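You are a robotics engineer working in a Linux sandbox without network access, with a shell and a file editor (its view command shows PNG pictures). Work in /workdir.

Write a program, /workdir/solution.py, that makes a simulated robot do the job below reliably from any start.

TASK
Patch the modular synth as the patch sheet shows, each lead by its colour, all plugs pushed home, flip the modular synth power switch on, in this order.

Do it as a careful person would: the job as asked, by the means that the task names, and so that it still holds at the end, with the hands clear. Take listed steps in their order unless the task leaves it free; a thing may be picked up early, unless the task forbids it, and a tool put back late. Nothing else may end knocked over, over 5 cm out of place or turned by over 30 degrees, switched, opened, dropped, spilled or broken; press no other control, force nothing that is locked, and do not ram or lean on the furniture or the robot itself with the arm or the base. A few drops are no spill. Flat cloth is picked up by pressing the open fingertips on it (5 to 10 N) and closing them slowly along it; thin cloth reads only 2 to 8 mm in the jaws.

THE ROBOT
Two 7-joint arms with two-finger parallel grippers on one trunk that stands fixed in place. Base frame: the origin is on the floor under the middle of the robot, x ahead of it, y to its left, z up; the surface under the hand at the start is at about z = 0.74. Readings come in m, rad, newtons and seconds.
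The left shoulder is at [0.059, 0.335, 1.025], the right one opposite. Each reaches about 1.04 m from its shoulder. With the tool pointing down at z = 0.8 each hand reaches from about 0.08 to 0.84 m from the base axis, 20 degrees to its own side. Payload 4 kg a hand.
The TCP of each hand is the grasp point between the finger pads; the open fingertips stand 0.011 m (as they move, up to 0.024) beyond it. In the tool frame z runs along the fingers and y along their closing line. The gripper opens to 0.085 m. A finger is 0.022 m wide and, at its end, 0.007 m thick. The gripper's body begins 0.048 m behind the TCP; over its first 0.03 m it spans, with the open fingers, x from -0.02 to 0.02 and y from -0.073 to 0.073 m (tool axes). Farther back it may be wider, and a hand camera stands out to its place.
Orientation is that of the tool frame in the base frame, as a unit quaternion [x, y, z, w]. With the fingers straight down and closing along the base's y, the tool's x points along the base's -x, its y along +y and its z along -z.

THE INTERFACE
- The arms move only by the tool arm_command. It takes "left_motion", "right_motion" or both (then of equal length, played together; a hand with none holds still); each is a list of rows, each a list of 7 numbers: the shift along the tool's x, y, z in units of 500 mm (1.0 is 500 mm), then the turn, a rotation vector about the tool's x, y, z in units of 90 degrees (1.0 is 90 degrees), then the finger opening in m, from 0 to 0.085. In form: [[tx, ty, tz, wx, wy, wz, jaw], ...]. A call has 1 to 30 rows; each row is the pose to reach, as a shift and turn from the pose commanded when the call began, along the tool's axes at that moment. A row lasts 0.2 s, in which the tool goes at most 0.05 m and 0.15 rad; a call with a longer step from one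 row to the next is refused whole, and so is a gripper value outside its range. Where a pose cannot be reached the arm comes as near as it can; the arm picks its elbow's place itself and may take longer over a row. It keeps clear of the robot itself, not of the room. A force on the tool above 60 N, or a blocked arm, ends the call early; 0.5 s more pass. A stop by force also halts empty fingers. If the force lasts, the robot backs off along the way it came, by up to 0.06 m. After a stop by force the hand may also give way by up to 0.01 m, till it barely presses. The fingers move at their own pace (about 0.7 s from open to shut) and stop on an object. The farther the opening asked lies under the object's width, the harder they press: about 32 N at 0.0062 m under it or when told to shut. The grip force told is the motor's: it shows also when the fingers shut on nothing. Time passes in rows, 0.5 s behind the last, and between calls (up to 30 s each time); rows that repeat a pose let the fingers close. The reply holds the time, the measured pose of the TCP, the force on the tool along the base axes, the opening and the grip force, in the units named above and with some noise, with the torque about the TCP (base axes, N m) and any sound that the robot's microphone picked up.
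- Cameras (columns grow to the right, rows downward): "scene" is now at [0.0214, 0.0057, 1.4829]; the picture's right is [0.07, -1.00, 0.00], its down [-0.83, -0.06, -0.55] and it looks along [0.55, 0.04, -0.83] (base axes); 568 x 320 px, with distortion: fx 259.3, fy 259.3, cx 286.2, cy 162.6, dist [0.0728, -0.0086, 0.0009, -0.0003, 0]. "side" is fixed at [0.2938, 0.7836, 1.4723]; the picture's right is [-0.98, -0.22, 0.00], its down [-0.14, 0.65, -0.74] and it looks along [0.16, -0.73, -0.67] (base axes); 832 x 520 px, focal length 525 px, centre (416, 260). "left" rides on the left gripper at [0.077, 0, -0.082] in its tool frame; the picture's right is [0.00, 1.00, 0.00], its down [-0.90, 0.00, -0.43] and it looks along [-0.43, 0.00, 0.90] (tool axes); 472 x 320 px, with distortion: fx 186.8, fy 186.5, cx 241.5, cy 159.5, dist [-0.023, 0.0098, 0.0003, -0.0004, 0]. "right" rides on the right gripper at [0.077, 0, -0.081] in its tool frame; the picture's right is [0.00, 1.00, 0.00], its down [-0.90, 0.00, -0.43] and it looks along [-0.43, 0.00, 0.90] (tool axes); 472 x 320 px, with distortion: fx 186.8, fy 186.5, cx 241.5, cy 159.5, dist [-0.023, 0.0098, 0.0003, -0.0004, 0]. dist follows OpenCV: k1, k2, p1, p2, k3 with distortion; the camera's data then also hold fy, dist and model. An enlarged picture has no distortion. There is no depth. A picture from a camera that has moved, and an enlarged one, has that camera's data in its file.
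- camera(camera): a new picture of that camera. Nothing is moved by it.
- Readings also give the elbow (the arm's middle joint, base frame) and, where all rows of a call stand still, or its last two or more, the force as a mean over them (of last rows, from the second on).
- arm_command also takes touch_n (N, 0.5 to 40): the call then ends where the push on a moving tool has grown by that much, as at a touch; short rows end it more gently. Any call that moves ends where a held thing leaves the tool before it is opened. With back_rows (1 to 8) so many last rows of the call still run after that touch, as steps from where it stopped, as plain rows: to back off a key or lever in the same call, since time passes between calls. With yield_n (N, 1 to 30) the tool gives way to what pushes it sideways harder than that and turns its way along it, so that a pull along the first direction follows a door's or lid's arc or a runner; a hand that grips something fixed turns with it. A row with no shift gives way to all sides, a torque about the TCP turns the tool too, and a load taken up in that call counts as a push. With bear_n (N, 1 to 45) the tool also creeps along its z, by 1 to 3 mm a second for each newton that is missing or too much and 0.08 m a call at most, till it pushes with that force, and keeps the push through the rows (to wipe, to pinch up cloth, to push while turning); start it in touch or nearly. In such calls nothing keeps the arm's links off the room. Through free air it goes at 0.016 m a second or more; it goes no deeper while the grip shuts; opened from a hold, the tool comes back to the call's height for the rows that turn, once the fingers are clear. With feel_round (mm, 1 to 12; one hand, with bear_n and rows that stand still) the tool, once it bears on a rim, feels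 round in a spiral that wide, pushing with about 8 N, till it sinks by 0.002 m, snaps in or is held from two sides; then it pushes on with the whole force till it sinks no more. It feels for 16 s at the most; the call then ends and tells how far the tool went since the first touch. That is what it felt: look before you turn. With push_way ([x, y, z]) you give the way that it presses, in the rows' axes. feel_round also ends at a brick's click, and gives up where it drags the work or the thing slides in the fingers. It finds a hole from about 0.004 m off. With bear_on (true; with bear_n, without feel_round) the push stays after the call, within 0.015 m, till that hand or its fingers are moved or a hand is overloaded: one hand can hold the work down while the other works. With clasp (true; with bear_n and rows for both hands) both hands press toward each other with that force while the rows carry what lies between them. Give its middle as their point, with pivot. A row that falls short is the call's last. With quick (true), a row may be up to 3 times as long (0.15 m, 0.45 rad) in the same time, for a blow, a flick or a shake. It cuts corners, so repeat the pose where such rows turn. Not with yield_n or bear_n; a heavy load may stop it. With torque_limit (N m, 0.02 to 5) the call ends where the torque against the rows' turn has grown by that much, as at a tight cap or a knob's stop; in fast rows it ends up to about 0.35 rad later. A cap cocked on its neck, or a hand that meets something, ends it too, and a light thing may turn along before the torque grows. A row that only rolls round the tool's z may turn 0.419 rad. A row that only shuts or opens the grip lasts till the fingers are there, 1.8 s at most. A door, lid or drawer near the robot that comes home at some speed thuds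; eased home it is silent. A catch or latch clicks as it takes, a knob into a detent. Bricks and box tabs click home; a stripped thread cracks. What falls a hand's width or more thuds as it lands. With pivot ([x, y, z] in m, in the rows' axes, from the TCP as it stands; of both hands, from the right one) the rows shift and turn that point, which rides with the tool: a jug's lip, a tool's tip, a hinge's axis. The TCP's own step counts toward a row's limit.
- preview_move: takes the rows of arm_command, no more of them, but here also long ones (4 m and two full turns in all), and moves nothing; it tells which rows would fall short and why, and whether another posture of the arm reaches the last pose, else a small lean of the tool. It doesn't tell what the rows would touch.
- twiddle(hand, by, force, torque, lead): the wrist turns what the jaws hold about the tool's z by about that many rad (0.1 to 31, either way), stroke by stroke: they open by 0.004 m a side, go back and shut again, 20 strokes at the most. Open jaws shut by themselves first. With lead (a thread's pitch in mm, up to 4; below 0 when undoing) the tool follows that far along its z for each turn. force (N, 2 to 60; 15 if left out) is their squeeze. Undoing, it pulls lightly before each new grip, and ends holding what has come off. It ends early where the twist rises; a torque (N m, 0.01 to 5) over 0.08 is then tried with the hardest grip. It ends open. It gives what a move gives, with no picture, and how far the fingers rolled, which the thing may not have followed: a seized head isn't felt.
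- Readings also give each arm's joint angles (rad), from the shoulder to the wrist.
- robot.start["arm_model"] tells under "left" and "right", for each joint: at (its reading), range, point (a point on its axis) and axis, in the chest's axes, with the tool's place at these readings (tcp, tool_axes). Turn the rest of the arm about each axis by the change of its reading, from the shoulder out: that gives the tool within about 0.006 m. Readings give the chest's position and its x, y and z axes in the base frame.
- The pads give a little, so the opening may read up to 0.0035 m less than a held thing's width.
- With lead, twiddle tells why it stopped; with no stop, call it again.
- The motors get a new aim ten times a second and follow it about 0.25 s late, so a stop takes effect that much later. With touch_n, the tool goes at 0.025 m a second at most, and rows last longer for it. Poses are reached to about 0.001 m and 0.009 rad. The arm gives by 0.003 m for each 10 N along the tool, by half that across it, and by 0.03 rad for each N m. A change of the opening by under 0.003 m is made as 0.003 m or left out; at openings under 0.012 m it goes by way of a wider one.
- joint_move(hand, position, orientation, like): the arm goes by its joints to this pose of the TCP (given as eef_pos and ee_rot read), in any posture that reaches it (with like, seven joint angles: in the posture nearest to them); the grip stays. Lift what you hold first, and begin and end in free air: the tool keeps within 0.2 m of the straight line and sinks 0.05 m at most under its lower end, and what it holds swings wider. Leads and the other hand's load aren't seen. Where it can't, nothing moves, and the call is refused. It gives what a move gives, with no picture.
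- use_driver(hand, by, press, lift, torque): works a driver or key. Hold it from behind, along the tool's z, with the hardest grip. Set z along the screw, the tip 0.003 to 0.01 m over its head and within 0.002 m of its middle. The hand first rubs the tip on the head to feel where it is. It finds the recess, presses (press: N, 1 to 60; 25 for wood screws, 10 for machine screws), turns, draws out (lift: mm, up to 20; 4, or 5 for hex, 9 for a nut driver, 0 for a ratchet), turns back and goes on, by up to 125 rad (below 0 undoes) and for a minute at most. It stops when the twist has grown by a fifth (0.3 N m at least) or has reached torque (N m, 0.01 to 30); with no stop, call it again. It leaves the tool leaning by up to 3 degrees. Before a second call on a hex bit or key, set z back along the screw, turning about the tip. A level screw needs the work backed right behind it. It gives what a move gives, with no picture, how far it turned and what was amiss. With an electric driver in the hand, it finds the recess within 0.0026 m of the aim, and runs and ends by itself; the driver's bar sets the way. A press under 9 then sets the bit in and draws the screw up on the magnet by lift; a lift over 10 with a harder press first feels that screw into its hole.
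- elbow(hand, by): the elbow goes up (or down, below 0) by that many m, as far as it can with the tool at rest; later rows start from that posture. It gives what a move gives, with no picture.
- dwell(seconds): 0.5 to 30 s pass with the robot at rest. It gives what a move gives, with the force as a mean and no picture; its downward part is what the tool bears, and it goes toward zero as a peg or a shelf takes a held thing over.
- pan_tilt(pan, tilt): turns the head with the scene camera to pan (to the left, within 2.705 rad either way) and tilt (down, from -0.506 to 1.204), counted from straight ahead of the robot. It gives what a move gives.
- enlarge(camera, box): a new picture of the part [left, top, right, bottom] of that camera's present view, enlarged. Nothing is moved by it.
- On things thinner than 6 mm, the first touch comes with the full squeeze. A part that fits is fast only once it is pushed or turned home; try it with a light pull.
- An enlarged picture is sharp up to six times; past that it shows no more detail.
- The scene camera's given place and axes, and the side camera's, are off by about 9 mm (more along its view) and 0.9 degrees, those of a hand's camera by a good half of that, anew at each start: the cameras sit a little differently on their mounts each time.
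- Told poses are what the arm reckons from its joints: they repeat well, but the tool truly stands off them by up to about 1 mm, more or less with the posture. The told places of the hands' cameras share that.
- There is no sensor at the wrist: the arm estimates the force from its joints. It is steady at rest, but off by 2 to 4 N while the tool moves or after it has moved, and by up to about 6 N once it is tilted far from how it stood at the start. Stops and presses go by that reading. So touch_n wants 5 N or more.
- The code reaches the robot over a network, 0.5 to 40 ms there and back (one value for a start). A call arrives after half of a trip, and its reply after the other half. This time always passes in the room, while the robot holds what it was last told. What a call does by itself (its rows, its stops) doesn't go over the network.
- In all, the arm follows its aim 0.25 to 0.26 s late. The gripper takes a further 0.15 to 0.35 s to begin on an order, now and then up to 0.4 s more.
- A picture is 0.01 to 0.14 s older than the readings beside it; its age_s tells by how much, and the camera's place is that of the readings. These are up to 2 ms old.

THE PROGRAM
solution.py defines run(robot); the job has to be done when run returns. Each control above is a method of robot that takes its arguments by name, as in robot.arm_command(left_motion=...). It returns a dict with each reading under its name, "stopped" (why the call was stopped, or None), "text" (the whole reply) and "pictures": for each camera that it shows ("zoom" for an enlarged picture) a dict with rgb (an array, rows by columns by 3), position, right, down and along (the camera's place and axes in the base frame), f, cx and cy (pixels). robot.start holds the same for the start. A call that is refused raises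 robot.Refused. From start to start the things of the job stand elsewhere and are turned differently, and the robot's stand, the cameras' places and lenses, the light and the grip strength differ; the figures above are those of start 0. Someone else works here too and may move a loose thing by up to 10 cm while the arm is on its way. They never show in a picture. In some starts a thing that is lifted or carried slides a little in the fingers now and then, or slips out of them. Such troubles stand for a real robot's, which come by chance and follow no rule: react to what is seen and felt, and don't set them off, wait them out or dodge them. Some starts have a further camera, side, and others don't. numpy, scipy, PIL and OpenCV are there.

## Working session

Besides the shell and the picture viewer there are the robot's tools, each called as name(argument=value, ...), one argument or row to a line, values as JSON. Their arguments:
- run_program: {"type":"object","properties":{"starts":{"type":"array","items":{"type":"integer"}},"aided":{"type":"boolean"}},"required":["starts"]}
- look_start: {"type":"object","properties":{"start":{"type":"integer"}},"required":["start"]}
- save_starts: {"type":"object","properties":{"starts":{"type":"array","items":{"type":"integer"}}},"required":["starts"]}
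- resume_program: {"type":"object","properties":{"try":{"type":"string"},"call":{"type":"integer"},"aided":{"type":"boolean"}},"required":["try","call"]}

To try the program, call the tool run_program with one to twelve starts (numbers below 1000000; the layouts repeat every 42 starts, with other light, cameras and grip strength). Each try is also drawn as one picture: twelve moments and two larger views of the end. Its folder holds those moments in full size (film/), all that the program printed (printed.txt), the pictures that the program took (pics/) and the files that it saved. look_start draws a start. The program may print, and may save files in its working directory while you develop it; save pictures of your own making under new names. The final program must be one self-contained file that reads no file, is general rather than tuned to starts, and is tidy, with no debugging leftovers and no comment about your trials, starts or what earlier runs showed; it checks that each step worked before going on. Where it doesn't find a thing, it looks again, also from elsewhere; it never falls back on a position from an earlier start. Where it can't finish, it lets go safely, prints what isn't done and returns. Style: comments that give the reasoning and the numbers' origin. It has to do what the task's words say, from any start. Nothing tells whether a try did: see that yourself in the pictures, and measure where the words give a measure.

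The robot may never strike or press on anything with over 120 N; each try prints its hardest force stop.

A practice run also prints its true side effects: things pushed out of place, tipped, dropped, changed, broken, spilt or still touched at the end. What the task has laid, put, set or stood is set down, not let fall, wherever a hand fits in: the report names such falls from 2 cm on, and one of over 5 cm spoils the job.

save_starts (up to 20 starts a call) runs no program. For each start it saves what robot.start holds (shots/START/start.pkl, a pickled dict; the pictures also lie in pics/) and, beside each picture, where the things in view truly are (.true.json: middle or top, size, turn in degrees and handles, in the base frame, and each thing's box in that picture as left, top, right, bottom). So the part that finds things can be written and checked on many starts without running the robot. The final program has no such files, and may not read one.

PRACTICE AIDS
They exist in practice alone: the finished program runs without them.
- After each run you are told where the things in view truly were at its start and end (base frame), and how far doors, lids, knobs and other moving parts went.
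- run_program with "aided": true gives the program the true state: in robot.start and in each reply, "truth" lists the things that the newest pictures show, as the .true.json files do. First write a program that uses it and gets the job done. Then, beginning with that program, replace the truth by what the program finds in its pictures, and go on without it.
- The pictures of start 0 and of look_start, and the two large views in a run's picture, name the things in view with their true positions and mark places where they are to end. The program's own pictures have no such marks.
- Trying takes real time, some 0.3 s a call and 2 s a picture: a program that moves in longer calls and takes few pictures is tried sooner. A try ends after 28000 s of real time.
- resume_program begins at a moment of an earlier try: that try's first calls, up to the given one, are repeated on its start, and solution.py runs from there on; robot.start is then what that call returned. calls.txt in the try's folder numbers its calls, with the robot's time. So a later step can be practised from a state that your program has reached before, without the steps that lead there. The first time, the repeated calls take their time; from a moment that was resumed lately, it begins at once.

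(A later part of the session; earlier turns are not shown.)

```bash
cd /workdir && cat src/80_lead.py
```

```text
# ---------------------------------------------------------------- one lead

HOVER = PIN + 0.016     # height of a plug's foot over the jack before it is lined up; its grip may be 12 mm out
LOOP = 0.165            # how high a plugged lead may arch over the panel: its plug and nearly half its cable
HANG = LOOP + 0.227     # of a held plug that points straight down, so that the other one dangles above those loops
PICK_GRIPS = ((40, False), (65, False), (90, False), (90, True), (65, True))    # degrees to the plug, flipped
Hold = namedtuple("Hold", "hand plug grip ahead skew jaw")


class Lead:
    """Brings one lead into its two jacks. One hand lifts it by a plug, the other catches the plug that then
    dangles, and each plugs its end in: a plug let go over the panel would land where no hand can take it."""

    def __init__(self, job, colour, jacks):
        self.job, self.eyes, self.room, self.colour = job, job.eyes, job.room, colour
        self.jacks = dict(zip(job.hands.values(), sorted(jacks)))   # the left hand serves the left jack
        self.sight = Sight(job, colour)
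        self.mounts = self.eyes.mounts

    def heading(self, hand, degrees):
        """A level direction, so many degrees from straight onto the panel, coming from the hand's own side."""
        return level(self.room.panel.yaw - hand.side * np.radians(degrees))

    def jack(self, hand):
        return self.room.panel.jack(self.jacks[hand])

    def close_on(self, hand, grip, least=0.0095):
        """The body is 11 mm across its flats and 12 mm across its corners; more means another lead's cable too."""
        hand.grip(0)
        log("gap", hand.gap, hand.read("finger_force"))
        if not least < hand.gap < 0.0135:
            raise Trouble("the fingers missed the plug")
        hand.held = grip

    # -- taking it up

    def hang_poses(self, hand, grip, degrees, start, farthest=0.6):
        """Up from start till the lead hangs free, then across to over its jacks, as far as the arms reach at that
        height. The plug leans by 10 degrees or more, so the cable leaves it towards the other hand and hangs there;
        the more it leans, the less cable its arch takes up, some 45 mm a radian."""
        ahead, lean = self.heading(hand, degrees), 0.8 * (np.arccos(grip.axis[2]) - GRIP_ANGLE) + np.radians(10)
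        over = np.mean([self.jack(each) for each in self.jacks], 0) - 0.06 * ahead
        poses = []
        for (x, y, _), limit in ((start, farthest), (over, 0.53)):
            foot = np.array([np.clip(x, 0.36, limit), np.clip(y, -0.45, 0.45), self.room.panel.origin[2] + HANG + 0.045 * lean])
            plug = Plug(foot, -np.cos(lean) * UP - np.sin(lean) * ahead)
            poses.append(pose_for(plug, grip, np.cos(lean) * ahead - np.sin(lean) * UP))
        return poses

    def hangs(self, hand, grip, start, and_insert):
        """Options (cost, poses) to hold the lead up; with and_insert they go on to the jack."""
        onward = self.insertions(hand, grip)[:2] if and_insert else [(0, [])]
        return [(cost + abs(degrees - 55) / 30 + 8 * (0.67 - farthest), self.hang_poses(hand, grip, degrees, start, farthest) + poses)
                for degrees in (55, 75, 35, 15) for farthest in (0.67, 0.6, 0.53) if farthest == 0.67 or farthest < start[0]
                for cost, poses, *_ in onward]

    def holds(self, hand, plug, awkward, grips=PICK_GRIPS, bare=0.008):
        """Options (cost, poses, Hold) to get the fingers round a loose plug. Next to the case only the steeper grips fit.
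        Awkward holds stand askew, which reaches further, or come at a raised plug from the side."""
        raised = plug.at(-BODY / 2)[2] > self.room.table + 0.009
        down = frame(plug.axis, -UP)[:, 0]
        ways = [(0, down, 0)]
        if awkward:
            ways += [(2 + 5 * abs(skew), down, skew) for skew in (-0.55, -0.3, 0.3, 0.55)]
            ways += [(abs(roll), turns(plug.axis, roll) @ down, 0) for roll in np.radians(np.r_[-150:0:30, 30:181:30]) if raised]
            ways += [(6, turns(plug.axis, roll) @ down, 0) for roll in (-0.3, 0.3) if not raised]
        options = []
        for (degrees, flipped), (cost, ahead, skew) in itertools.product(grips, ways):
            grip, jaw = grip_of(np.radians(degrees), PLUG_RADIUS - 0.001, flipped, bare), JAW_NARROW + 0.022 * abs(skew)
            pose = pose_for(plug, grip, ahead, skew)
            room = hand_room(self.room, [shifted(pose, 0.005 * raised * UP)], jaw)[0]       # fingertips may touch the panel
            come = [shifted(pose, -0.09 * ahead), shifted(pose, 0.005 * raised * UP)]
            if room > 0.002 and pose.R[2, 2] < -0.3 and hand.plan(come, alone_from=0):
                cost += flipped + 100 * max(0, 0.012 - room) + 4 * max(0, -hand.side * plug.foot[1])
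                options.append((cost, come, Hold(hand, plug, grip, ahead, skew, jaw)))
        return options

    def pick_options(self, hand, plug, crowding, awkward):
        """The grip that also inserts is best; the others come at the price of a second catch."""
        return [(cost + 25 * crowding + more + 5 * (not and_insert), come + [shifted(come[1], 0.06 * UP)] + onward, hold)
                for cost, come, hold in self.holds(hand, plug, awkward)
                for and_insert in {bool(self.insertions(hand, hold.grip)), False}
                for more, onward in self.hangs(hand, hold.grip, plug.foot, and_insert)]

    def choose_pick(self):
        """(first posture, Hold). Awkward ways are looked into only where the plain ones come dear or have failed."""
        found = self.sight.find_loose()
        for awkward in (self.job.troubles > 1, True):
            plans = [hand.best_plan([option for crowding, plug in found for option in self.pick_options(hand, plug, crowding, awkward)],
                                    alone_from=0) for hand in self.jacks]
            cost, postures, option = min(filter(None, plans), key=lambda plan: plan[0], default=(np.inf, None, None))
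            if awkward or cost < 15:
                break
        if not option:
            raise Trouble("no hand can get at the lead")
        log("pick", option[2].hand.name, cost, *option[2][1:])
        return postures[0], option[2]

    def take(self, posture, hold, least=0.0095, lightly=False):
        """From the posture over the plug, down onto it by the hand's own camera till the fingertips touch, and just clear again;
        or lightly, 5 mm clear of the table, unless what they touched was higher than that."""
        hand, plug, grip, ahead, skew, jaw = hold
        hand.grip(jaw)
        hand.fly(posture, other_idle=True)
        for height in (0.03, 0.012):
            plug = self.sight.look_again(hand, plug)
            pose = pose_for(plug, grip, ahead, skew)
            hand.slide(shifted(pose, -height * ahead))
        for touch in (5, 8):        # the force reading of a moving arm may feign the lighter touch
            hand.slide(shifted(pose, 0.005 * ahead), touch_n=touch)
            if (pose.p - hand.pose.p) @ ahead < 0.001:
                break
        log("touch", hand.pose.p - pose.p, bool(self.job.reading["stopped"]), hand.force)
        if (pose.p - hand.pose.p) @ ahead > 0.0055 and plug.foot[2] < self.room.table + 0.009:
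            self.sweep_aside(hand, ahead)
            raise Trouble("another plug lay under a finger")
        clear = np.clip((hand.pose.p - pose.p) @ ahead + 0.002, 0.0015, 0.005) if lightly else 0.0015
        # Closing, the fingertips move forward by about 1 mm; but of a hand that leans sideways, the lower one rises.
        hand.nudge((min(0.002, (jaw / 2 - PLUG_RADIUS) * abs(pose.R[2, 1])) - clear) * ahead)
        self.close_on(hand, grip, least)

    def sweep_aside(self, hand, ahead):
        """Opening while it bears on a loose thing with some 5 N, a finger drags that out of the way."""
        hand.nudge(0.0015 * ahead)
        hand.grip_in_place(hand.jaw + 0.012 * np.arange(1, 5))
        hand.nudge(-0.025 * ahead)

    def pick(self):
        posture, hold = self.choose_pick()
        self.job.park(hold.hand.other)
        if self.colour in Snag(self.job).colours:
            self.job.free_leads()
            raise Trouble("the lead was caught under the sheet's stand")
        self.take(posture, hold)
        hold.hand.nudge(0.06 * UP, step=0.015)

    def hang(self, hand):
        start = hand.held.to_room(hand.pose).foot
        rise = [shifted(hand.pose, 0.1 * UP)] if abs(self.room.panel.local(start)[1]) < 0.1 and start[2] < self.room.table + 0.15 else []
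        for and_insert in (True, False):
            planned = hand.best_plan([(cost, rise + poses) for cost, poses in self.hangs(hand, hand.held, start, and_insert)],
                                     2, from_here=True, alone_from=len(rise) + 3)
            if planned:
                return hand.trace(planned[1][:steps_through([hand.pose] + planned[2][1])[1][len(rise) + 2] + 1])
        raise Trouble("the lead cannot be held up")

    def catch(self, hand):
        holder = hand.other
        self.job.call("dwell", seconds=3.5)     # the swing dies in about 5 s
        self.sight.check_grip(holder)
        near = holder.held.to_room(holder.pose).at(-BODY) + 0.055 * unit(holder.pose.R[:, 2] * [1, 1, 0]) - 0.26 * UP
        plug = self.sight.dangling(["scene", holder.name, hand.name], near, (0.075, 0.075, 0.06))
        if not plug:
            raise Trouble("the dangling plug is not to be seen")
        log("dangles", plug.at(-BODY / 2) - near)
        # Lower down the fingers would pinch a plugged lead's loop along with the plug, and pull that lead out.
        lift = (LOOP - self.room.panel.local(plug.foot)[2]) * UP
        if lift[2] > 0.008 and self.room.plugged and holder.plan([shifted(holder.pose, lift)], from_here=True):
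            holder.nudge(lift, step=0.005)
            plug = Plug(plug.foot + lift, plug.axis)
        # If the holder's own grip is no good for the jack, this hand will have to hold the lead up in its turn.
        onward = self.insertions(hand, FREE_GRIP)[:4] if self.can_insert(holder) else self.hangs(hand, FREE_GRIP, plug.foot, True)
        options = []
        for degrees, (cost, poses, *_) in itertools.product((75, 55, 95, 30), onward + [(10, [])]):
            ahead = self.heading(hand, degrees)
            pose = pose_for(plug, FREE_GRIP, ahead)
            options.append((cost + abs(degrees - 75) / 30, [shifted(pose, -0.07 * pose.R[:, 2]), pose, *poses], ahead))
        planned = hand.best_plan(options, alone_from=2)
        if not planned:
            raise Trouble("the dangling plug cannot be reached")
        ahead = planned[2][2]
        log("catch", hand.name, planned[0], ahead)
        self.room.dangling = plug.at(PIN)
        try:
            hand.fly(planned[1][0])
        finally:
            self.room.dangling = None
        hand.grip(0.036)
        pose = pose_for(self.sight.settled(["scene", hand.name], plug), FREE_GRIP, ahead)
        hand.slide(shifted(pose, -0.04 * pose.R[:, 2]))
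        hand.slide(pose, step=0.015)
        self.close_on(hand, FREE_GRIP)

    def let_dangle(self, hand):
        """The hands trade heights, and this one lets its plug go where it will hang, to catch it anew."""
        holder = hand.other
        start = holder.held.to_room(holder.pose).foot
        for and_insert in (True, False):
            for _, poses in self.job.ranked(self.hangs(holder, holder.held, start, and_insert))[:8]:
                if not holder.plan(poses, from_here=True, alone_from=0):
                    continue
                rise = holder.plan(poses[:2], from_here=True, alone_from=0)[1]
                for aside, drop in ((0.1, 0.17), (0.14, 0.13), (0.16, 0.08)):
                    low = poses[1].p - aside * self.heading(hand, 90) + 0.03 * self.heading(hand, 0) - drop * UP
                    step_back = shifted(hand.pose, -0.06 * self.heading(hand, 90))
                    sink = hand.plan([step_back, Pose(low, hand.pose.R)], from_here=True, alone_from=0)
                    if sink and self.move_in_turns((holder, hand), (rise, sink[1])):
                        log("let dangle", hand.name, aside)
                        return self.let_go(hand, 0.05)
        raise Trouble("the hands cannot trade heights")

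    def move_in_turns(self, hands, courses):
        turns = in_turns(hands, courses)
        for hand, postures in turns or []:
            hand.trace(postures)
        return bool(turns)

    def let_go(self, hand, jaw=JAW_NARROW):
        hand.held = None
        hand.grip(jaw)
        hand.nudge(-0.07 * hand.aim.R[:, 2], step=0.02)

    # -- bringing it to the jacks

    def stances(self, hand, grip, height):
        """(cost, pose, heading) with a plug so held at that height over the hand's jack, the clearest first."""
        jack, stances = self.jacks[hand], []
        others = [self.room.panel.jack(other) for other in self.room.plugged if other != jack]
        for degrees in range(-30, 121, 15):
            ahead = self.heading(hand, degrees)
            pose = pose_for(Plug(self.jack(hand) + height * UP, -UP), grip, ahead)
            if hand_room(self.room, [pose], 2 * PLUG_RADIUS, jack)[0] < 0.002 or not len(hand.chain.postures(pose)):
                continue
            # A plugged lead stands up from its plug for some 90 mm before it bends over.
            middles, radii = hand_outline(pose.p[None], pose.R[None], JAW_NARROW)
            cables = [(post_distance(middles, other, 0.11, 0.003) - radii).min() for other in others]
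            stances.append((abs(degrees - 60) / 45 + sum(60 * max(0, 0.025 - room) for room in cables), pose, ahead))
        return sorted(stances, key=lambda stance: stance[0])

    def insertions(self, hand, grip):
        """Options (cost, poses, heading) to bring the held plug down over its jack, and in till it stands by itself."""
        if not 15 < np.degrees(np.arctan2(grip.axis[0], grip.axis[2])) < 55:
            return []
        return [(cost, [shifted(pose, 0.14 * UP - 0.02 * ahead), shifted(pose, (HOVER - 0.006) * UP), pose], ahead)
                for cost, pose, ahead in self.stances(hand, grip, 0.006)]

    def can_insert(self, hand):
        """Not if the plug has slid so far that the pads have only its pin or cable."""
        return hand.gap > 0.009 and bool(hand.best_plan(self.insertions(hand, hand.held), 1, from_here=True, alone_from=0))

    def watch_posts(self, hand, worker_ahead):
        """Options (cost, poses) for the hand to look across the other's work, low, from in front of the case."""
        panel = self.room.panel
        jack = self.jack(hand.other)
        target, u = jack + 0.02 * UP, panel.local(jack)[0]
        options = []
        for aside, v, w, degrees in itertools.product((0.1, 0.13, 0.16), (-0.105, -0.135), (0.09, 0.125), (90, 70)):
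            ahead = self.heading(hand, degrees)
            pose = Pose(panel.place([u - hand.side * aside, v, w]), attitude(np.arctan2(ahead[1], ahead[0]), GRIP_ANGLE))
            lens = self.eyes.lens(hand.name, pose)
            sight, lines = unit((target - lens.p) * [1, 1, 0]), np.linspace(lens.p, target + [[-0.02], [0], [0.02]] * UP, 40, axis=1)[:, 8:]
            behind_plugs = sum(post_distance(lines[1], panel.jack(other), 0.06, 0.007).min() < 0.004 for other in self.room.plugged)
            middles, radii = hand_outline(pose.p[None], pose.R[None], JAW_NARROW)
            behind_fingers = (apart(lines, np.zeros(32), middles[0], radii) < 0.005).sum()
            # Two lines of sight tell most at right angles; a little more to the plug's front, the worker's fingers hide less.
            cost = 3 * behind_plugs + 1.5 * behind_fingers + 4 * (sight @ worker_ahead + 0.35) ** 2 + 10 * norm(target - lens.p) + 10 * w
            if len(hand.chain.postures(pose)):
                options.append((cost, [shifted(pose, (0.19 - w) * UP), pose]))
        return options

    def bring_both(self):
        """One plug to over its jack, the other hand to where it can watch. Gives the first hand."""
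        for hand in sorted(self.jacks, key=lambda hand: self.jacks[hand][1]):
            for cost, poses, ahead in self.job.ranked(self.insertions(hand, hand.held))[:5]:
                if not hand.plan(poses, from_here=True, alone_from=0):
                    continue
                course = hand.plan(poses[:2], from_here=True, alone_from=0)[1]
                for _, post in self.job.ranked(self.watch_posts(hand.other, ahead))[:12]:
                    watch = hand.other.plan(post, from_here=True, alone_from=0)
                    if watch and self.move_in_turns((hand, hand.other), (course, watch[1])):
                        log("bring", hand.name, cost, ahead, self.room.panel.local(post[-1].p))
                        return hand
        raise Trouble("the hands cannot bring the lead to its jacks")

    def bring_second(self, hand):
        """The hand that is free again goes to watch; where there is no short way to its post, by way of its parking place."""
        _, _, (_, poses, ahead) = hand.best_plan(self.insertions(hand, hand.held), from_here=True, alone_from=0)
        course = hand.plan(poses[:2], from_here=True, alone_from=0)[1]
        watcher, outlines = hand.other, arm_outline(hand.chain, course, hand.gap)

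        def makes_way(post):
            middles, radii = hand_outline(post.p[None], post.R[None], JAW_NARROW)
            return apart(*outlines, middles[0], radii).min() > 0.012

        posts = [(cost, post[1:]) for cost, post in self.watch_posts(watcher, ahead) if makes_way(post[1])]
        watch = watcher.best_plan(posts, from_here=True)
        log("second", hand.name, ahead, watch and self.room.panel.local(watch[2][1][-1].p))
        if watch:
            watcher.trace(watch[1])
            if hand.room_round(course).min() > 0:
                return hand.trace(course)
        self.job.withdraw(watcher)
        self.job.park(watcher)
        hand.trace(course)
        watch = watcher.best_plan(self.watch_posts(watcher, ahead))
        log("roundabout", watch and self.room.panel.local(watch[2][1][-1].p))
        if watch and self.job.attempt(watcher.fly, watch[1][0]):
            watcher.trace(watch[1])

    # -- plugging it in

    def measure(self, hand):
        """Whether the hands' cameras show the held plug plainly, and that plug counted from its jack."""
        plain = self.sight.in_hand(hand, self.job.hands, self.mounts)
        plug = hand.held.to_room(hand.pose)
        return plain, Plug(plug.foot - self.jack(hand), plug.axis)

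    def line_up(self, hand):
        """The pin upright and 5 mm over the jack. A jack takes a pin that is 1.8 mm off, and a last correction
        of under 3 mm comes true to well within that. If other views of the plug have not helped, feel has to do."""
        for turn in range(4):
            plain, plug = self.measure(hand)
            log("align", plain, plug.at(PIN) * 1e3, plug.axis)
            if not (plain or turn or self.job.troubles > 2):
                raise Trouble("the held plug is not plain to see")
            if not hand.correct(pose_for(Plug(self.jack(hand) + (PIN + 0.005) * UP, -UP), hand.held, hand.pose.R[:, 2])):
                hand.nudge(0.015 * UP)
                raise Trouble("the hand is hindered over the jack")
            if norm(plug.at(PIN)[:2]) + BODY * norm(plug.axis[:2]) < 0.003:
                return

    def entered(self, hand):
        """The height of the plug's foot if its pin is 3 mm or more down the hole, not on the nut or tipped over; else None."""
        plug = self.measure(hand)[1]
        log("height", plug.foot * 1e3, plug.axis)
        return plug.foot[2] if plug.foot[2] < PIN - 0.003 and norm(plug.foot[:2]) < 0.004 and norm(plug.axis[:2]) < 0.14 else None

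    def insert(self, hand):
        """The jack's spring is heard to snap behind the pin's tip when the plug is home."""
        jack, snaps = self.jacks[hand], self.job.heard["snap"]
        self.mounts = self.job.survey.register()
        self.line_up(hand)
        hand.nudge(-0.011 * UP, touch_n=7)      # the first 6 mm of the jack take about 3 N
        height = self.entered(hand)
        if height is None:
            hand.slide(hand.aim, rest=4, bear_n=12, feel_round=5, push_way=(-UP @ hand.aim.R).tolist())
            log("felt", self.job.reading["stopped"])
            height = self.entered(hand)
        home = self.job.heard["snap"] > snaps
        if height is None and not home:
            hand.nudge(0.02 * UP)
            raise Trouble("the pin does not find the jack")
        self.room.plugged[jack] = self.colour
        # From about 21 N the plug slides in the pads, and the hand sinks further than it: keep that off the panel.
        spare = hand_room(self.room, [hand.pose], hand.gap, jack)[0] - 0.001
        if home or hand.drive(-UP, min(height + 0.004, spare), 26, "snap"):
            self.job.home.add(jack)
        self.let_go(hand)

    def reach_for(self, hand, grip, height):
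        """The open fingers round the plug that stands in the hand's jack."""
        options = []
        for cost, pose, _ in self.stances(hand, grip, height):
            back = shifted(pose, -0.07 * pose.R[:, 2])
            options.append((cost + 2 * norm(turn_of(hand.pose.R.T @ pose.R)), [shifted(back, 0.11 * UP), back, pose]))
        planned = hand.best_plan([(cost, poses[1:]) for cost, poses in options if norm(poses[1].p - hand.pose.p) < 0.08],
                                 1, from_here=True, skip=self.jacks[hand])
        hand.grip(JAW_NARROW)
        if planned:
            hand.slide(planned[2][1][0])
        else:
            self.job.withdraw(hand)
            planned = hand.best_plan(options, skip=self.jacks[hand])
            if not planned:
                raise Trouble("the plug in the jack cannot be reached")
            hand.fly(planned[1][0])
            hand.trace(planned[1][:steps_through(planned[2][1])[1][1] + 1])
        hand.slide(planned[2][1][-1], step=0.015)

    def height(self, hand):
        """Of the plug that stands in the hand's jack; None if it is not there."""
        views = self.eyes.zooms(Plug(self.jack(hand), -UP).surroundings(0.04))
        for view in views:
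            view.remount(self.mounts[view.camera])
        heights = self.sight.standing(views, self.jacks[hand])
        return np.median(heights) if heights else None

    def press_home(self, hand):
        """Where friction alone would not carry the push, the pads bear on the plug's shoulder. No plug takes over 45 N."""
        jack = self.jacks[hand]
        if hand.held is not None:
            self.let_go(hand)
        height = self.height(hand)
        if height is None:
            del self.room.plugged[jack]
            return
        self.reach_for(hand, SHOULDER_GRIP, max(height, 0) + 0.002)     # a measured height may be 2 mm short
        hand.grip(0)
        log("shoulder", hand.gap)
        snapped = hand.gap > EMPTY and hand.drive(-UP, max(height, 0) + 0.009, 48, "snap")
        self.let_go(hand)
        if not snapped:
            height = self.height(hand)
            if height is None or height > 0.002:
                raise Trouble("the plug does not go home")
        self.job.home.add(jack)

    def unplug(self, hand):
        """The other plug is lost or badly held: begin anew from this one, whose place is known."""
        jack = self.jacks[hand]
        self.reach_for(hand, FREE_GRIP, 0)
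        self.close_on(hand, FREE_GRIP)
        if not hand.drive(UP, 0.012, 40, "pop"):
            self.let_go(hand)
            raise Trouble("the plug does not come out")
        self.job.pulled += 1
        self.job.home.remove(jack)
        del self.room.plugged[jack]
        hand.nudge(0.03 * UP, step=0.01)

    def lay_down(self):
        """Giving up: a lead that is in the air is laid along the front of the synth, not let fall."""
        holding = sorted((hand for hand in self.jacks if hand.held is not None), key=lambda hand: hand.pose.p[2])
        for hand in holding:
            if hand is holding[-1] and not any(jack in self.room.plugged for jack in self.jacks.values()):
                self.job.park(hand.other)
                options = []
                for aside, degrees in itertools.product((0.25, 0.15, 0.32), (90, 60, 120, -90)):
                    foot = self.room.panel.place([0.05 - hand.side * aside, -0.14, 0.012 - PANEL_HEIGHT])
                    pose = pose_for(Plug(foot, -self.heading(hand, degrees)), hand.held, -UP)
                    options.append((len(options), [shifted(pose, 0.25 * UP), pose]))
                planned = hand.best_plan(options, 1, from_here=True)
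                if planned:
                    hand.trace(planned[1])
            self.let_go(hand)
            self.job.withdraw(hand)

    # -- the whole

    def step(self):
        holding = [hand for hand in self.jacks if hand.held is not None]
        to_go = [hand for hand, jack in self.jacks.items() if jack not in self.room.plugged]
        proud = [hand for hand, jack in self.jacks.items() if hand not in to_go and jack not in self.job.home]
        if proud:
            self.press_home(proud[0])
        elif len(to_go) == 1:
            hand = to_go[0]
            if hand.held is None or not self.can_insert(hand):
                return self.unplug(hand.other)
            self.bring_second(hand)
            checkpoint(self.job, "insert2")  #DEV
            self.insert(hand)
        elif not holding:
            self.pick()
        elif len(holding) == 1:
            self.hang(holding[0])
            checkpoint(self.job, "hung")  #DEV
            self.catch(holding[0].other)
        else:
            for hand in holding:
                self.sight.check_grip(hand)
                if not self.can_insert(hand):
                    return self.let_dangle(hand)
            self.job.survey.follow_synth()
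            first = self.bring_both()
            checkpoint(self.job, "insert1")  #DEV
            self.insert(first)

    def patch(self):
        """Each step goes by what the hands hold and what is plugged, so after a trouble it just goes on from there."""
        self.job.troubles = 0
        for _ in range(40):     # a lead takes four steps if all goes well
            if self.job.home.issuperset(self.jacks.values()) or self.job.troubles > TRIES or self.colour in self.job.caught:
                break
            checkpoint(self.job, self.colour)  #DEV
            if not self.job.attempt(self.step):
                self.job.troubles += 1
                self.job.attempt(self.job.collect_hands)
        self.job.attempt(self.lay_down)
        for hand in self.jacks:
            if hand.held is not None:
                self.job.attempt(self.let_go, hand)
            self.job.attempt(self.job.withdraw, hand)
```

```bash
cd /workdir && cat src/90_job.py src/30_room.py
```

```text
# ---------------------------------------------------------------- the job

def patching_order(patch):
    """Leads whose jacks lie behind those of others come first, as the hands come from the front."""
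    left, order = dict(patch), []

    def shuts_in(colour):
        behind = sum(c == column and r < row for column, row in left[colour] for jacks in left.values() for c, r in jacks)
        return behind, sum(row for _, row in left[colour])

    while left:
        order.append(min(left, key=shuts_in))
        del left[order[-1]]
    return order


class Job:
    def __init__(self, robot):
        self.robot, self.reading, self.room = robot, robot.start, Room()
        self.hands = {name: Hand(self, name) for name in ("left", "right")}
        left, right = self.hands.values()
        left.other, right.other = right, left
        self.survey = Survey(self)
        self.random = np.random.default_rng(0)
        self.patch = {}
        self.troubles = 0       # with the present lead
        self.last_trouble = None
        self.heard = Counter()
        self.pulled = 0         # pops that are accounted for
        self.home = set()       # jacks whose plugs are right in
        self.caught = set()     # leads that could not be got out from under the sheet's stand
        self.powered = False

    def call(self, control, **arguments):
        try:
            reply = getattr(self.robot, control)(**arguments)
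        except self.robot.Refused as refusal:
            raise Trouble(f"{control} was refused ({refusal})")
        self.reading = {**self.reading, **reply}
        sounds = reply["text"].partition("heard")[2].split("\n")[0]
        self.heard.update(sound for sound in ("snap", "pop", "click") if sound in sounds)
        LOG[0] = self.reading["time_s"]  #DEV
        if sounds: log("HEARD", sounds)  #DEV
        if reply["stopped"] and "touch" not in str(arguments) and "feel" not in str(arguments): log("STOPPED", reply["stopped"])  #DEV
        return reply

    def attempt(self, step, *arguments):
        try:
            step(*arguments)
            return True
        except Trouble as trouble:
            log("TROUBLE", trouble)
            self.last_trouble = trouble
            return False

    def ranked(self, options):
        """Options (cost, ...), cheapest first. After troubles the costs are shaken up, so as to try other ways."""
        return sorted(((cost + self.random.uniform(0, max(0, self.troubles - 1)), *rest) for cost, *rest in options),
                      key=lambda option: option[0])

    def park(self, hand, aside=0.33):
        """Beside the synth and out of the head camera's way, turned as it will be to catch a plug."""
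        x, y = (0.42, 0.0) if self.room.panel is None else self.room.panel.place([0.04, -0.08, 0])[:2]
        place = np.array([np.clip(x, 0.36, 0.45), 0.6 * y + aside * hand.side, 1.12])
        if norm(hand.pose.p - place) > 0.03:
            hand.fly_to([Pose(place, attitude(-hand.side * np.radians(degrees), np.radians(20))) for degrees in (80, 55, 20)])

    def withdraw(self, hand):
        """Up and back, out from between the leads."""
        rise = self.room.table + 0.27 - hand.pose.p[2]
        if rise > 0.01:
            planned = hand.best_plan([(k, [shifted(hand.pose, share * rise * (UP - back * hand.pose.R[:, 2] * [1, 1, 0]))])
                                      for k, (share, back) in enumerate(itertools.product((1, 0.6), (0.4, 0, 1, -0.4)))], 1, from_here=True)
            if planned:
                hand.trace(planned[1])
            else:
                hand.nudge(0.05 * UP)

    def collect_hands(self):
        """After a trouble: empty hands open and come away, and the synth is looked for anew."""
        for hand in self.hands.values():
            if hand.gap < EMPTY:
                hand.held = None
        for hand in self.hands.values():
            if hand.held is None:
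                hand.grip(max(hand.jaw, JAW_NARROW))
                if hand.pose.p[2] < self.room.table + 0.3:
                    hand.nudge(-0.04 * hand.aim.R[:, 2])
                    self.withdraw(hand)
        if self.patch:
            self.survey.follow_synth()

    def clear_hands(self):
        for hand in self.hands.values():
            hand.grip(JAW_NARROW)
            self.withdraw(hand)
            self.park(hand)

    def prepare(self):
        self.clear_hands()
        self.survey.find_synth()
        self.survey.calibrate()
        self.patch = self.survey.read_patch()

    def free_leads(self):
        """Best before any lead is plugged, as the arms reach low across the synth for this."""
        self.clear_hands()
        self.survey.follow_sheet()
        snag = Snag(self)
        try:
            snag.free()
        finally:
            self.caught.update(snag.colours)

    def inspect(self):
        """A plug that is pulled from its spring pops. Where that was heard and not meant, or a plug is seen to stand
        well proud, those that are not seen to be home are struck off, to be pressed in or plugged anew."""
        self.clear_hands()
        self.survey.follow_synth()
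        popped, self.pulled = self.heard["pop"] > self.pulled, self.heard["pop"]
        for column in (0, 3):
            views = self.eyes.zooms(lattice(self.room.panel.jack((column + 1, 1)) + 0.02 * UP, (0.05, 0.08, 0.03), 0.01))
            for jack in [jack for jack in self.home if column <= jack[0] < column + 3]:
                heights = Sight(self, self.room.plugged[jack]).standing(views, jack)
                # One view's height may be 3 mm off.
                if (not heights or np.median(heights) > 0.0025) if popped else (len(heights) > 1 and min(heights) > 0.004):
                    log("STRUCK", jack, heights)
                    self.home.remove(jack)

    def switch_on(self):
        """Press the rocker's far end, marked ON, with the edge of the shut fingertips. It stands 13 mm over the panel
        and clicks down to 7 mm; no switch takes over 40 N."""
        hand, panel = self.hands["right"], self.room.panel
        spot, options = panel.place([ROCKER[0], ROCKER[1] + 0.01, 0.03]), []
        for degrees, tilt in itertools.product((90, 70, 110, 50, 30, 0), (20, 30, 10)):
            axes = attitude(panel.yaw + np.radians(degrees), np.radians(tilt))
            pose = Pose(spot - axes @ [PAD - 0.001, 0, fingertip(0)], axes)
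            options.append((abs(degrees - 90) / 20 + abs(tilt - 20) / 20, [shifted(pose, 0.15 * UP - 0.03 * axes[:, 2] * [1, 1, 0]), pose]))
        planned = hand.best_plan(options)
        if not planned:
            raise Trouble("the power switch cannot be reached")
        hand.fly(planned[1][0])
        hand.grip(0)
        hand.trace(planned[1])
        hand.nudge(-0.013 * UP, touch_n=6)
        hand.drive(-UP, hand.pose.p[2] - planned[2][1][1].p[2] + 0.026, 45, "click")
        hand.slide(planned[2][1][1])
        self.withdraw(hand)
        self.park(hand)
        if not self.survey.lamp_lit():
            raise Trouble("the power lamp is not lit")
        self.powered = True

    def unpatched(self):
        return [colour for colour in patching_order(self.patch)[:N_LEADS] if not self.home.issuperset(self.patch[colour])]

    def work(self):
        if not restore(self):  #DEV
          if not any(self.attempt(self.prepare) for _ in range(3)):
            return
          checkpoint(self, "prepared")  #DEV
          self.attempt(self.free_leads)
          if not N_LEADS: return  #DEV
        for _ in range(3):
            for colour in self.unpatched():
                log("=====", colour)
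                Lead(self, colour, self.patch[colour]).patch()
                if self.heard["pop"] > self.pulled:
                    break       # mend that before more leads shut it in
            self.attempt(self.inspect)
            if not self.unpatched():
                break
        # The power comes last, so it stays off while the patch is not whole.
        for self.troubles in range(4):
            if self.unpatched() or self.attempt(self.switch_on):
                break
            self.attempt(self.collect_hands)


def run(robot):
    robot = Counted(robot)  #DEV
    job = Job(robot)
    job.work()
    job.attempt(job.clear_hands)
    if not job.powered:
        leads = ", ".join(job.unpatched() if job.patch else ["all"]) or "none"
        print(f"Not done: the power is not seen to be on; leads still to be patched: {leads}. Last trouble: {job.last_trouble}.")
    job.eyes.look("scene")  #DEV
    job.eyes.zooms(job.room.panel.place(lattice(np.array([0.04, 0, 0.03]), (0.2, 0.1, 0.06), 0.02)))  #DEV
    log("END", job.powered, job.heard)  #DEV
# ---------------------------------------------------------------- obstacles and routes

class Panel:
    """Where the synth's front panel lies."""

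    def __init__(self, origin, yaw):
        self.origin, self.yaw = np.array(origin), yaw
        self.axes = np.array([level(yaw - np.pi / 2), level(yaw), UP])

    def place(self, uvw):
        return self.origin + np.asarray(uvw) @ self.axes

    def local(self, points):
        return (points - self.origin) @ self.axes.T

    def jack(self, jack):
        column, row = jack
        return self.place([(column - 2) * PITCH, ROWS[row], 0.001])


def box_distance(points, low, high):
    out = np.maximum(np.asarray(low) - points, points - np.asarray(high))
    return norm(np.maximum(out, 0)) + np.minimum(out.max(-1), 0)


def post_distance(points, foot, height, radius):
    rel = points - foot
    rel[..., 2] -= np.clip(rel[..., 2], 0, height - radius)
    return norm(rel) - radius


def fingertip(gap):
    """How far the fingertips stand beyond the TCP: they swing on 57.5 mm links, from 11 mm (open) to 24 mm."""
    return np.sqrt(0.0575 ** 2 - (gap / 2 - 0.0057) ** 2) - 0.033


FINGER_BALLS = 10


def hand_balls(gap):
    """The hand's outline as balls (x, y, z, radius) in tool axes; the first FINGER_BALLS are the fingers."""
    h, tip = gap / 2, fingertip(gap)
    paired = [(x, h + 0.007, tip - back, 0.007) for x in (-0.004, 0.004) for back in (0.007, 0.019)]
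    paired += [(0, h + 0.006, tip - 0.033, 0.012), (0, h + 0.022, tip - 0.049, 0.013),
               (0, 0.038 + 0.58 * h, -0.045 - 0.4 * h, 0.012), (0, 0.053 + 0.15 * h, -0.066 - 0.5 * h, 0.013),
               (0, 0.012 + h / 2, -0.045, 0.02), (0, 0.025, -0.08, 0.024), (0.06, 0.026, -0.152, 0.025)]
    single = [(0, 0, -z, 0.041) for z in (0.125, 0.165, 0.21, 0.26)]
    single += [(-0.043, 0, -0.097, 0.022), (0.083, 0, -0.099, 0.021), (0.055, 0, -0.113, 0.012), (0.06, 0, -0.152, 0.025)]
    return np.array([(x, side * y, z, r) for x, y, z, r in paired for side in (1, -1)] + single)


def hand_outline(p, rot, gap):
    balls = hand_balls(gap)
    return p[:, None] + balls[:, :3] @ rot.transpose(0, 2, 1), balls[:, 3]


def arm_outline(chain, q, gap):
    """Middles and radii of balls round hand, forearm and upper arm, for each row of q."""
    p, rot, joints, _ = chain.forward(q)
    middles, radii = hand_outline(p, rot, gap)
    share = np.linspace(0, 1, 7)[:-1, None]
    links = [joints[:, a, None] * (1 - share) + joints[:, b, None] * share for a, b in ((5, 3), (3, 1))]
    return np.concatenate([middles, *links], 1), np.r_[radii, np.full(12, 0.058)]


class Room:
    """What the arms must keep off."""

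    def __init__(self):
        self.panel = None
        self.sheet = None       # (middle of the lower edge, axes: along it, up its face, out of its face)
        self.plugged = {}       # jack -> colour
        self.dangling = None    # the tip of a plug that hangs from a hand
        self.berth = SHEET_BERTH

    @property
    def table(self):
        return TABLE_Z if self.panel is None else self.panel.origin[2] - PANEL_HEIGHT

    def clearance(self, middles, radii, loops=False, skip=None):
        """Least room round each set of balls. Fingers may come down to the table. With loops, the air
        that leads arch or hang through counts too; skip is what is meant to be touched: a jack's plug or the sheet."""
        room = middles[..., 2] - self.table
        room[:, :FINGER_BALLS] += 0.02
        room = np.minimum(room, post_distance(middles, (0, 0, TABLE_Z), 0.85, 0.07))    # the head's mast
        for side in (-1, 1):                                                            # the arms' pedestals
            room[:, :-9] = np.minimum(room[:, :-9], post_distance(middles[:, :-9], (0.06, 0.33 * side, TABLE_Z), 0.35, 0.065))
        if self.panel is not None:
            local = self.panel.local(middles)
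            room = np.min([room, *(box_distance(local, *box) for box in CASE)], 0)
            posts = [((c - 2) * PITCH, KNOB_V, KNOB_HEIGHT + 0.004, KNOB_RADIUS) for c in range(6)]
            posts += [((c - 2) * PITCH, ROWS[r], 0.042, 0.006) for c, r in self.plugged if (c, r) != skip]
            posts += [(ROCKER[0], ROCKER[1] + v, 0.017, 0.011) for v in (-0.009, 0.009)]
            for u, v, height, radius in posts:
                room = np.minimum(room, post_distance(local, (u, v, 0), height, radius))
            if loops and self.plugged:
                room = np.minimum(room, box_distance(local, (-0.15, -0.08, 0), (0.21, 0.12, 0.16)))
        if loops and self.dangling is not None:
            room = np.minimum(room, post_distance(middles, self.dangling, 0.3, 0.012))
        if self.sheet is not None:
            local = (middles - self.sheet[0]) @ self.sheet[1].T
            stand = box_distance(local, (-SHEET[0] / 2, 0, -0.2), (SHEET[0] / 2, SHEET[1], 0))
            room = np.minimum(room, stand + (0.012 if skip == "sheet" else -self.berth))
        return (room - radii).min(-1)


def apart(middles, radii, other_middles, other_radii):
    """Least distance from each set of balls to one other set."""
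    gaps = cdist(middles.reshape(-1, 3), other_middles) - other_radii
    return (gaps.min(1).reshape(len(middles), len(radii)) - radii).min(-1)


def strain(chain, q, load):
    """What speaks against a posture: joints near their ends, a low elbow, a straight wrist or shoulder,
    and a long lever for a heavy load in the given direction, since the wrist's joints give way at 9 N m."""
    tcp, _, joints, axes = chain.forward(q)
    lever = abs((np.cross(tcp[:, None] - joints, load) * axes).sum(-1))[:, 4:6].max(1)
    return (6 * np.maximum(0, 0.3 - chain.margin(q)) + 5 * np.maximum(0, 1.22 - joints[:, 3, 2]) + 40 * np.maximum(0, lever - 0.22)
            + 3 * np.maximum(0, 0.45 - q[:, 3]) + 2 * np.maximum(0, 0.25 - abs(q[:, 5])) + 2 * np.maximum(0, 0.2 - abs(q[:, 1])))


def steps_through(poses):
    """The poses with others put in, 6 cm or 0.3 rad apart at most, and where the given ones stand in that list."""
    steps, marks = [poses[0]], [0]
    for a, b in zip(poses, poses[1:]):
        n = int(max(norm(b.p - a.p) / 0.06, norm(turn_of(a.R.T @ b.R)) / 0.3)) + 1
        steps += [between(a, b, k / n) for k in range(1, n + 1)]
        marks.append(len(steps) - 1)
    return steps, marks


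def thread(chain, steps, free, load, first, first_cost=None):
    """Cheapest run of postures through the steps that begins with one of first (dynamic programming).
    free(q, k) tells which postures are clear at step k. Gives (cost, postures), or None."""
    cost = np.zeros(len(first)) if first_cost is None else first_cost
    layers, links = [first], []
    for k, pose in enumerate(steps[1:], 1):
        before, q = layers[-1], chain.postures(pose)
        if not len(q) or not len(before):
            return None
        q = q[free(q, k)]
        travel = norm(q[None] - before[:, None])
        i, j = np.nonzero(travel < 1.8)
        if not len(i):
            return None
        # Two postures follow one another only if the tool stays on its way half way between them.
        half = between(steps[k - 1], pose, 0.5)
        p, rot = chain.forward((before[i] + q[j]) / 2)[:2]
        keep = (norm(p - half.p) < 0.012) & ((rot * half.R).sum((1, 2)) > 2.99)
        total = np.full(travel.shape, np.inf)
        total[i[keep], j[keep]] = (cost[:, None] + 0.3 * travel + 0.3 * travel ** 2)[i[keep], j[keep]]
        alive = np.isfinite(total.min(0))
        if not alive.any():
            return None
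        layers.append(q[alive])
        links.append(total.argmin(0)[alive])
        cost = total.min(0)[alive] + strain(chain, q[alive], load) * (1.0 if k == len(steps) - 1 else 0.15)
    if not len(cost):
        return None
    index = [int(cost.argmin())]
    for link in links[::-1]:
        index.append(link[index[-1]])
    return cost.min(), np.array([layer[i] for layer, i in zip(layers, index[::-1])])
```

```bash
cd /workdir && cat src/40_hand.py; cat cp.py
```

```text
# ---------------------------------------------------------------- one hand

class Hand:
    """Moves one arm. Long moves go by joints, in postures planned here; short ones go straight."""

    def __init__(self, job, name):
        self.job, self.name, self.side = job, name, 1 if name == "left" else -1
        start = job.reading
        self.chain = Chain(start["arm_model"][name], np.array(start["chest position"]), np.array(start["chest axes"]))
        self.aim = self.pose
        self.jaw = min(self.gap, JAW_WIDE)
        self.other = None
        self.held = None        # the plug between the fingers, in tool axes

    def read(self, what):
        return self.job.reading[f"{self.name}_{what}"]

    @property
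    def pose(self):
        return Pose(np.array(self.read("eef_pos")), Rotation.from_quat(self.read("ee_rot")).as_matrix())

    @property
    def q(self):
        return np.array(self.read("joint angles"))

    @property
    def gap(self):
        return self.read("finger_gap")

    @property
    def force(self):
        return np.array(self.read("ft_force"))

    def outline(self):
        middles, radii = arm_outline(self.chain, self.q[None], self.gap)
        return middles[0], radii

    def room_round(self, q, loops=False, alone=False, skip=None):
        """Least room round the arm in each posture; the other arm counts as 12 mm stouter than it is."""
        middles, radii = arm_outline(self.chain, q, max(self.gap, JAW_NARROW))
        room = self.job.room.clearance(middles, radii, loops, skip)
        return room if alone else np.minimum(room, apart(middles, radii, *self.other.outline()) - 0.012)

    # -- straight moves

    def rows(self, pose, step, jaw):
        shift, turn = self.aim.R.T @ (pose.p - self.aim.p), turn_of(self.aim.R.T @ pose.R)
        n = min(26, int(max(norm(shift) / step, norm(turn) / 0.12)) + 1)
        return [[*(shift * k / n / 0.5).tolist(), *(turn * k / n / (np.pi / 2)).tolist(), float(jaw)] for k in range(1, n + 1)]

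    def slide(self, pose, step=0.03, jaw=None, rest=0, **options):
        """Straight to the pose, then so many rows at rest. Tells whether it got there unstopped."""
        self.jaw = self.jaw if jaw is None else jaw
        rows = self.rows(pose, step, self.jaw)
        reply = self.job.call("arm_command", **{f"{self.name}_motion": rows + rows[-1:] * rest}, **options)
        short = bool(reply["stopped"]) or "out of reach" in reply["text"]
        self.aim = self.pose if short or "bear_n" in options else pose
        if self.jaw == 0:
            self.check_hold()
        return not short

    def nudge(self, by, **options):
        return self.slide(shifted(self.aim, by), **options)

    def correct(self, goal):
        """From the measured pose to the goal: what the arm stands off its aim stays the same over a short way."""
        return self.slide(Pose(goal.p + self.aim.p - self.pose.p, goal.R @ self.pose.R.T @ self.aim.R), step=0.01, touch_n=20)

    def grip(self, jaw):
        self.slide(self.aim, jaw=jaw, rest=2)

    def grip_in_place(self, jaws):
        """Through these openings, while the hand makes up for the fingertips' swing."""
        for jaw in jaws:
            self.nudge((fingertip(self.jaw) - fingertip(jaw)) * self.aim.R[:, 2], jaw=jaw, rest=2)

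    def drive(self, way, travel, force, sound):
        """Push or pull along way till the sound is heard, within that travel and force; then take the load off.
        Under load the arm gives by some 0.7 mm and 1.2 mrad a newton, enough to cock a pin in its jack,
        so each step of 3 mm also sets the measured pose back on its line. Tells whether the sound came."""
        start, unloaded, before = self.pose, self.force, self.job.heard[sound]
        for _ in range(25):
            off = start.p - self.pose.p
            self.slide(Pose(self.aim.p + off + (0.003 - off @ way) * way, start.R @ self.pose.R.T @ self.aim.R), 0.0015, rest=2)
            log("push", (self.pose.p - start.p) @ way * 1e3, self.force, self.job.heard[sound] - before)
            if self.job.heard[sound] > before or (self.pose.p - start.p) @ way > travel or (unloaded - self.force) @ way > force:
                break
        self.slide(self.pose)
        return self.job.heard[sound] > before

    # -- moves by joints

    def swing(self, q):
        """To the posture q, all joints together; in pieces, since the robot refuses wide swings."""
        begin = self.q
        pieces = int(abs(q - begin).max() / 1.3) + 1
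        for k in range(1, pieces + 1):
            self.joint_step(begin + (q - begin) * k / pieces)

    def joint_step(self, q, halvings=2):
        p, rot = (a[0] for a in self.chain.forward(q[None])[:2])
        try:
            reply = self.job.call("joint_move", hand=self.name, position=p.tolist(),
                                  orientation=Rotation.from_matrix(rot).as_quat().tolist(), like=q.tolist())
        except Trouble:
            if not halvings:
                raise
            self.joint_step((self.q + q) / 2, halvings - 1)
            return self.joint_step(q, halvings - 1)
        self.aim = self.pose if reply["stopped"] else Pose(p, rot)
        if reply["stopped"] and norm(self.pose.p - p) > 0.01:
            raise Trouble(f"the {self.name} arm was stopped ({reply['stopped']})")

    def way_to(self, goal):
        """Postures that lead the empty hand to the posture goal, over the things on the table; None if there are none."""
        begin, table = self.q, self.job.room.table

        def spare(q):
            """Room to spare: to solid things, to the leads' loops, and to the bench, which holds things that
            are not modelled, so that the arm had better stay high and near the work."""
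            middles = arm_outline(self.chain, q, self.gap)[0]
            bench = np.minimum(middles[..., 2] - table - 0.17, np.minimum(0.9 - abs(middles[..., 1]), middles[..., 0] + 0.25))
            return np.c_[self.room_round(q) - 0.02, self.room_round(q, loops=True) - 0.01, bench.min(1)]

        ends = np.array([begin, goal])
        places, short = self.chain.forward(ends)[0], np.minimum(spare(ends), 0) - 0.004

        def clear(a, b):
            # Where an end of the way is short of room, so may be the postures near it.
            q = np.linspace(a, b, int(abs(b - a).max() / 0.06) + 2)
            away = norm(self.chain.forward(q)[0][:, None] - places)[..., None]
            return (spare(q) > np.minimum((short + [0.08, 0.2, 0.2] * away).min(1), 0)).all()

        if clear(begin, goal):
            return [goal]
        # Else grow ways from both ends through ever wider scattered postures, till one posture joins both.
        trees = [[begin]], [[goal]]
        for spread in np.linspace(0.1, 1.0, 500):
            via = begin + self.job.random.random() * (goal - begin) + self.job.random.normal(0, spread, 7)
            if self.chain.margin(via) < JOINT_MARGIN or not clear(via, via):
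                continue
            links = []
            for tree in trees:
                nearest = [tree[0]] + sorted(tree[1:], key=lambda way: norm(way[-1] - via))[:2]
                links.append(next((way for way in nearest if clear(way[-1], via)), None))
                tree += [links[-1] + [via]] if links[-1] else []
            if all(links):
                return links[0][1:] + [via] + links[1][::-1]
        return None

    def plan(self, poses, from_here=False, alone_from=99, skip=None, load=(0, 0, 0)):
        """Postures for a run of poses, begun in the present posture or else in any: (cost, postures) or None.
        From the pose numbered alone_from on, the other arm is taken to have made way."""
        steps, marks = steps_through([self.pose] * from_here + poses)
        shared = marks[alone_from] if alone_from < len(marks) else len(steps)

        def free(q, k):
            return self.room_round(q, alone=k >= shared, skip=skip) > 0.002

        if from_here:
            return thread(self.chain, steps, free, load, self.q[None])
        first = self.chain.postures(steps[0])
        if not len(first):
            return None
        first = first[free(first, 0)]
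        return thread(self.chain, steps, free, load, first, 0.25 * abs(first - self.q).max(-1) + strain(self.chain, first, load))

    def best_plan(self, options, enough=3, **how):
        """Of options (cost, poses, ...), cheapest first, the best of the first few that can be done,
        as (cost, postures, option); None if none can."""
        plans = []
        for option in self.job.ranked(options)[:60]:
            planned = self.plan(option[1], **how)
            if planned:
                plans.append((option[0] + planned[0], planned[1], option))
            if len(plans) == enough:
                break
        return min(plans, key=lambda plan: plan[0], default=None)

    def fly(self, posture, other_idle=False):
        """Empty-handed to the posture. An idle other hand is sent further aside if need be."""
        way = self.way_to(posture)
        if not way and other_idle:
            self.job.park(self.other, 0.46)
            way = self.way_to(posture)
        if not way:
            raise Trouble(f"the {self.name} hand has no clear way")
        for q in way:
            self.swing(q)

    def fly_to(self, poses):
        """Empty-handed to the first of these poses that can be reached."""
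        planned = self.best_plan([(k, [pose]) for k, pose in enumerate(poses)], enough=1)
        if not planned:
            raise Trouble(f"the {self.name} hand cannot get there")
        self.fly(planned[1][0])

    def trace(self, postures):
        """Along planned postures (the first is the present one), leaving out those that lie on the way anyhow."""
        p, rot = self.chain.forward(postures)[:2]

        def direct(i, j):
            way_p, way_rot = self.chain.forward(np.linspace(postures[i], postures[j], j - i + 1))[:2]
            return (abs(postures[j] - postures[i]).max() < 1.0 and norm(way_p - p[i:j + 1]).max() < 0.012
                    and (way_rot * rot[i:j + 1]).sum((1, 2)).min() > 2.98)

        i = 0
        while i < len(postures) - 1:
            i = max([i + 1] + [j for j in range(i + 2, len(postures)) if direct(i, j)])
            self.joint_step(postures[i])
            self.check_hold()
            self.other.check_hold()

    def check_hold(self):
        if self.held is not None and self.gap < EMPTY:
            self.held = None
            raise Trouble(f"the plug slipped from the {self.name} hand")


from dev import *
# cp.py RUN cols c1 c2 ...: montage of the pictures taken at these calls (a-b = range)
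C=calls_of(sys.argv[1]); cols=int(sys.argv[2]); W=1680//cols
cs=[]
for a in sys.argv[3:]:
    if '-' in a:
        x,y=map(int,a.split('-')); cs+=[c for c in C if x<=c<=y]
    else: cs.append(int(a))
ims=[]
for c in cs:
    im=cv2.resize(cv2.imread(C[c]),(W,W*5//8),interpolation=cv2.INTER_AREA); cv2.putText(im,str(c),(5,20),0,0.7,(0,0,255),2); ims.append(im)
tile(ims,cols,'v/a.png'); print(cs)
```

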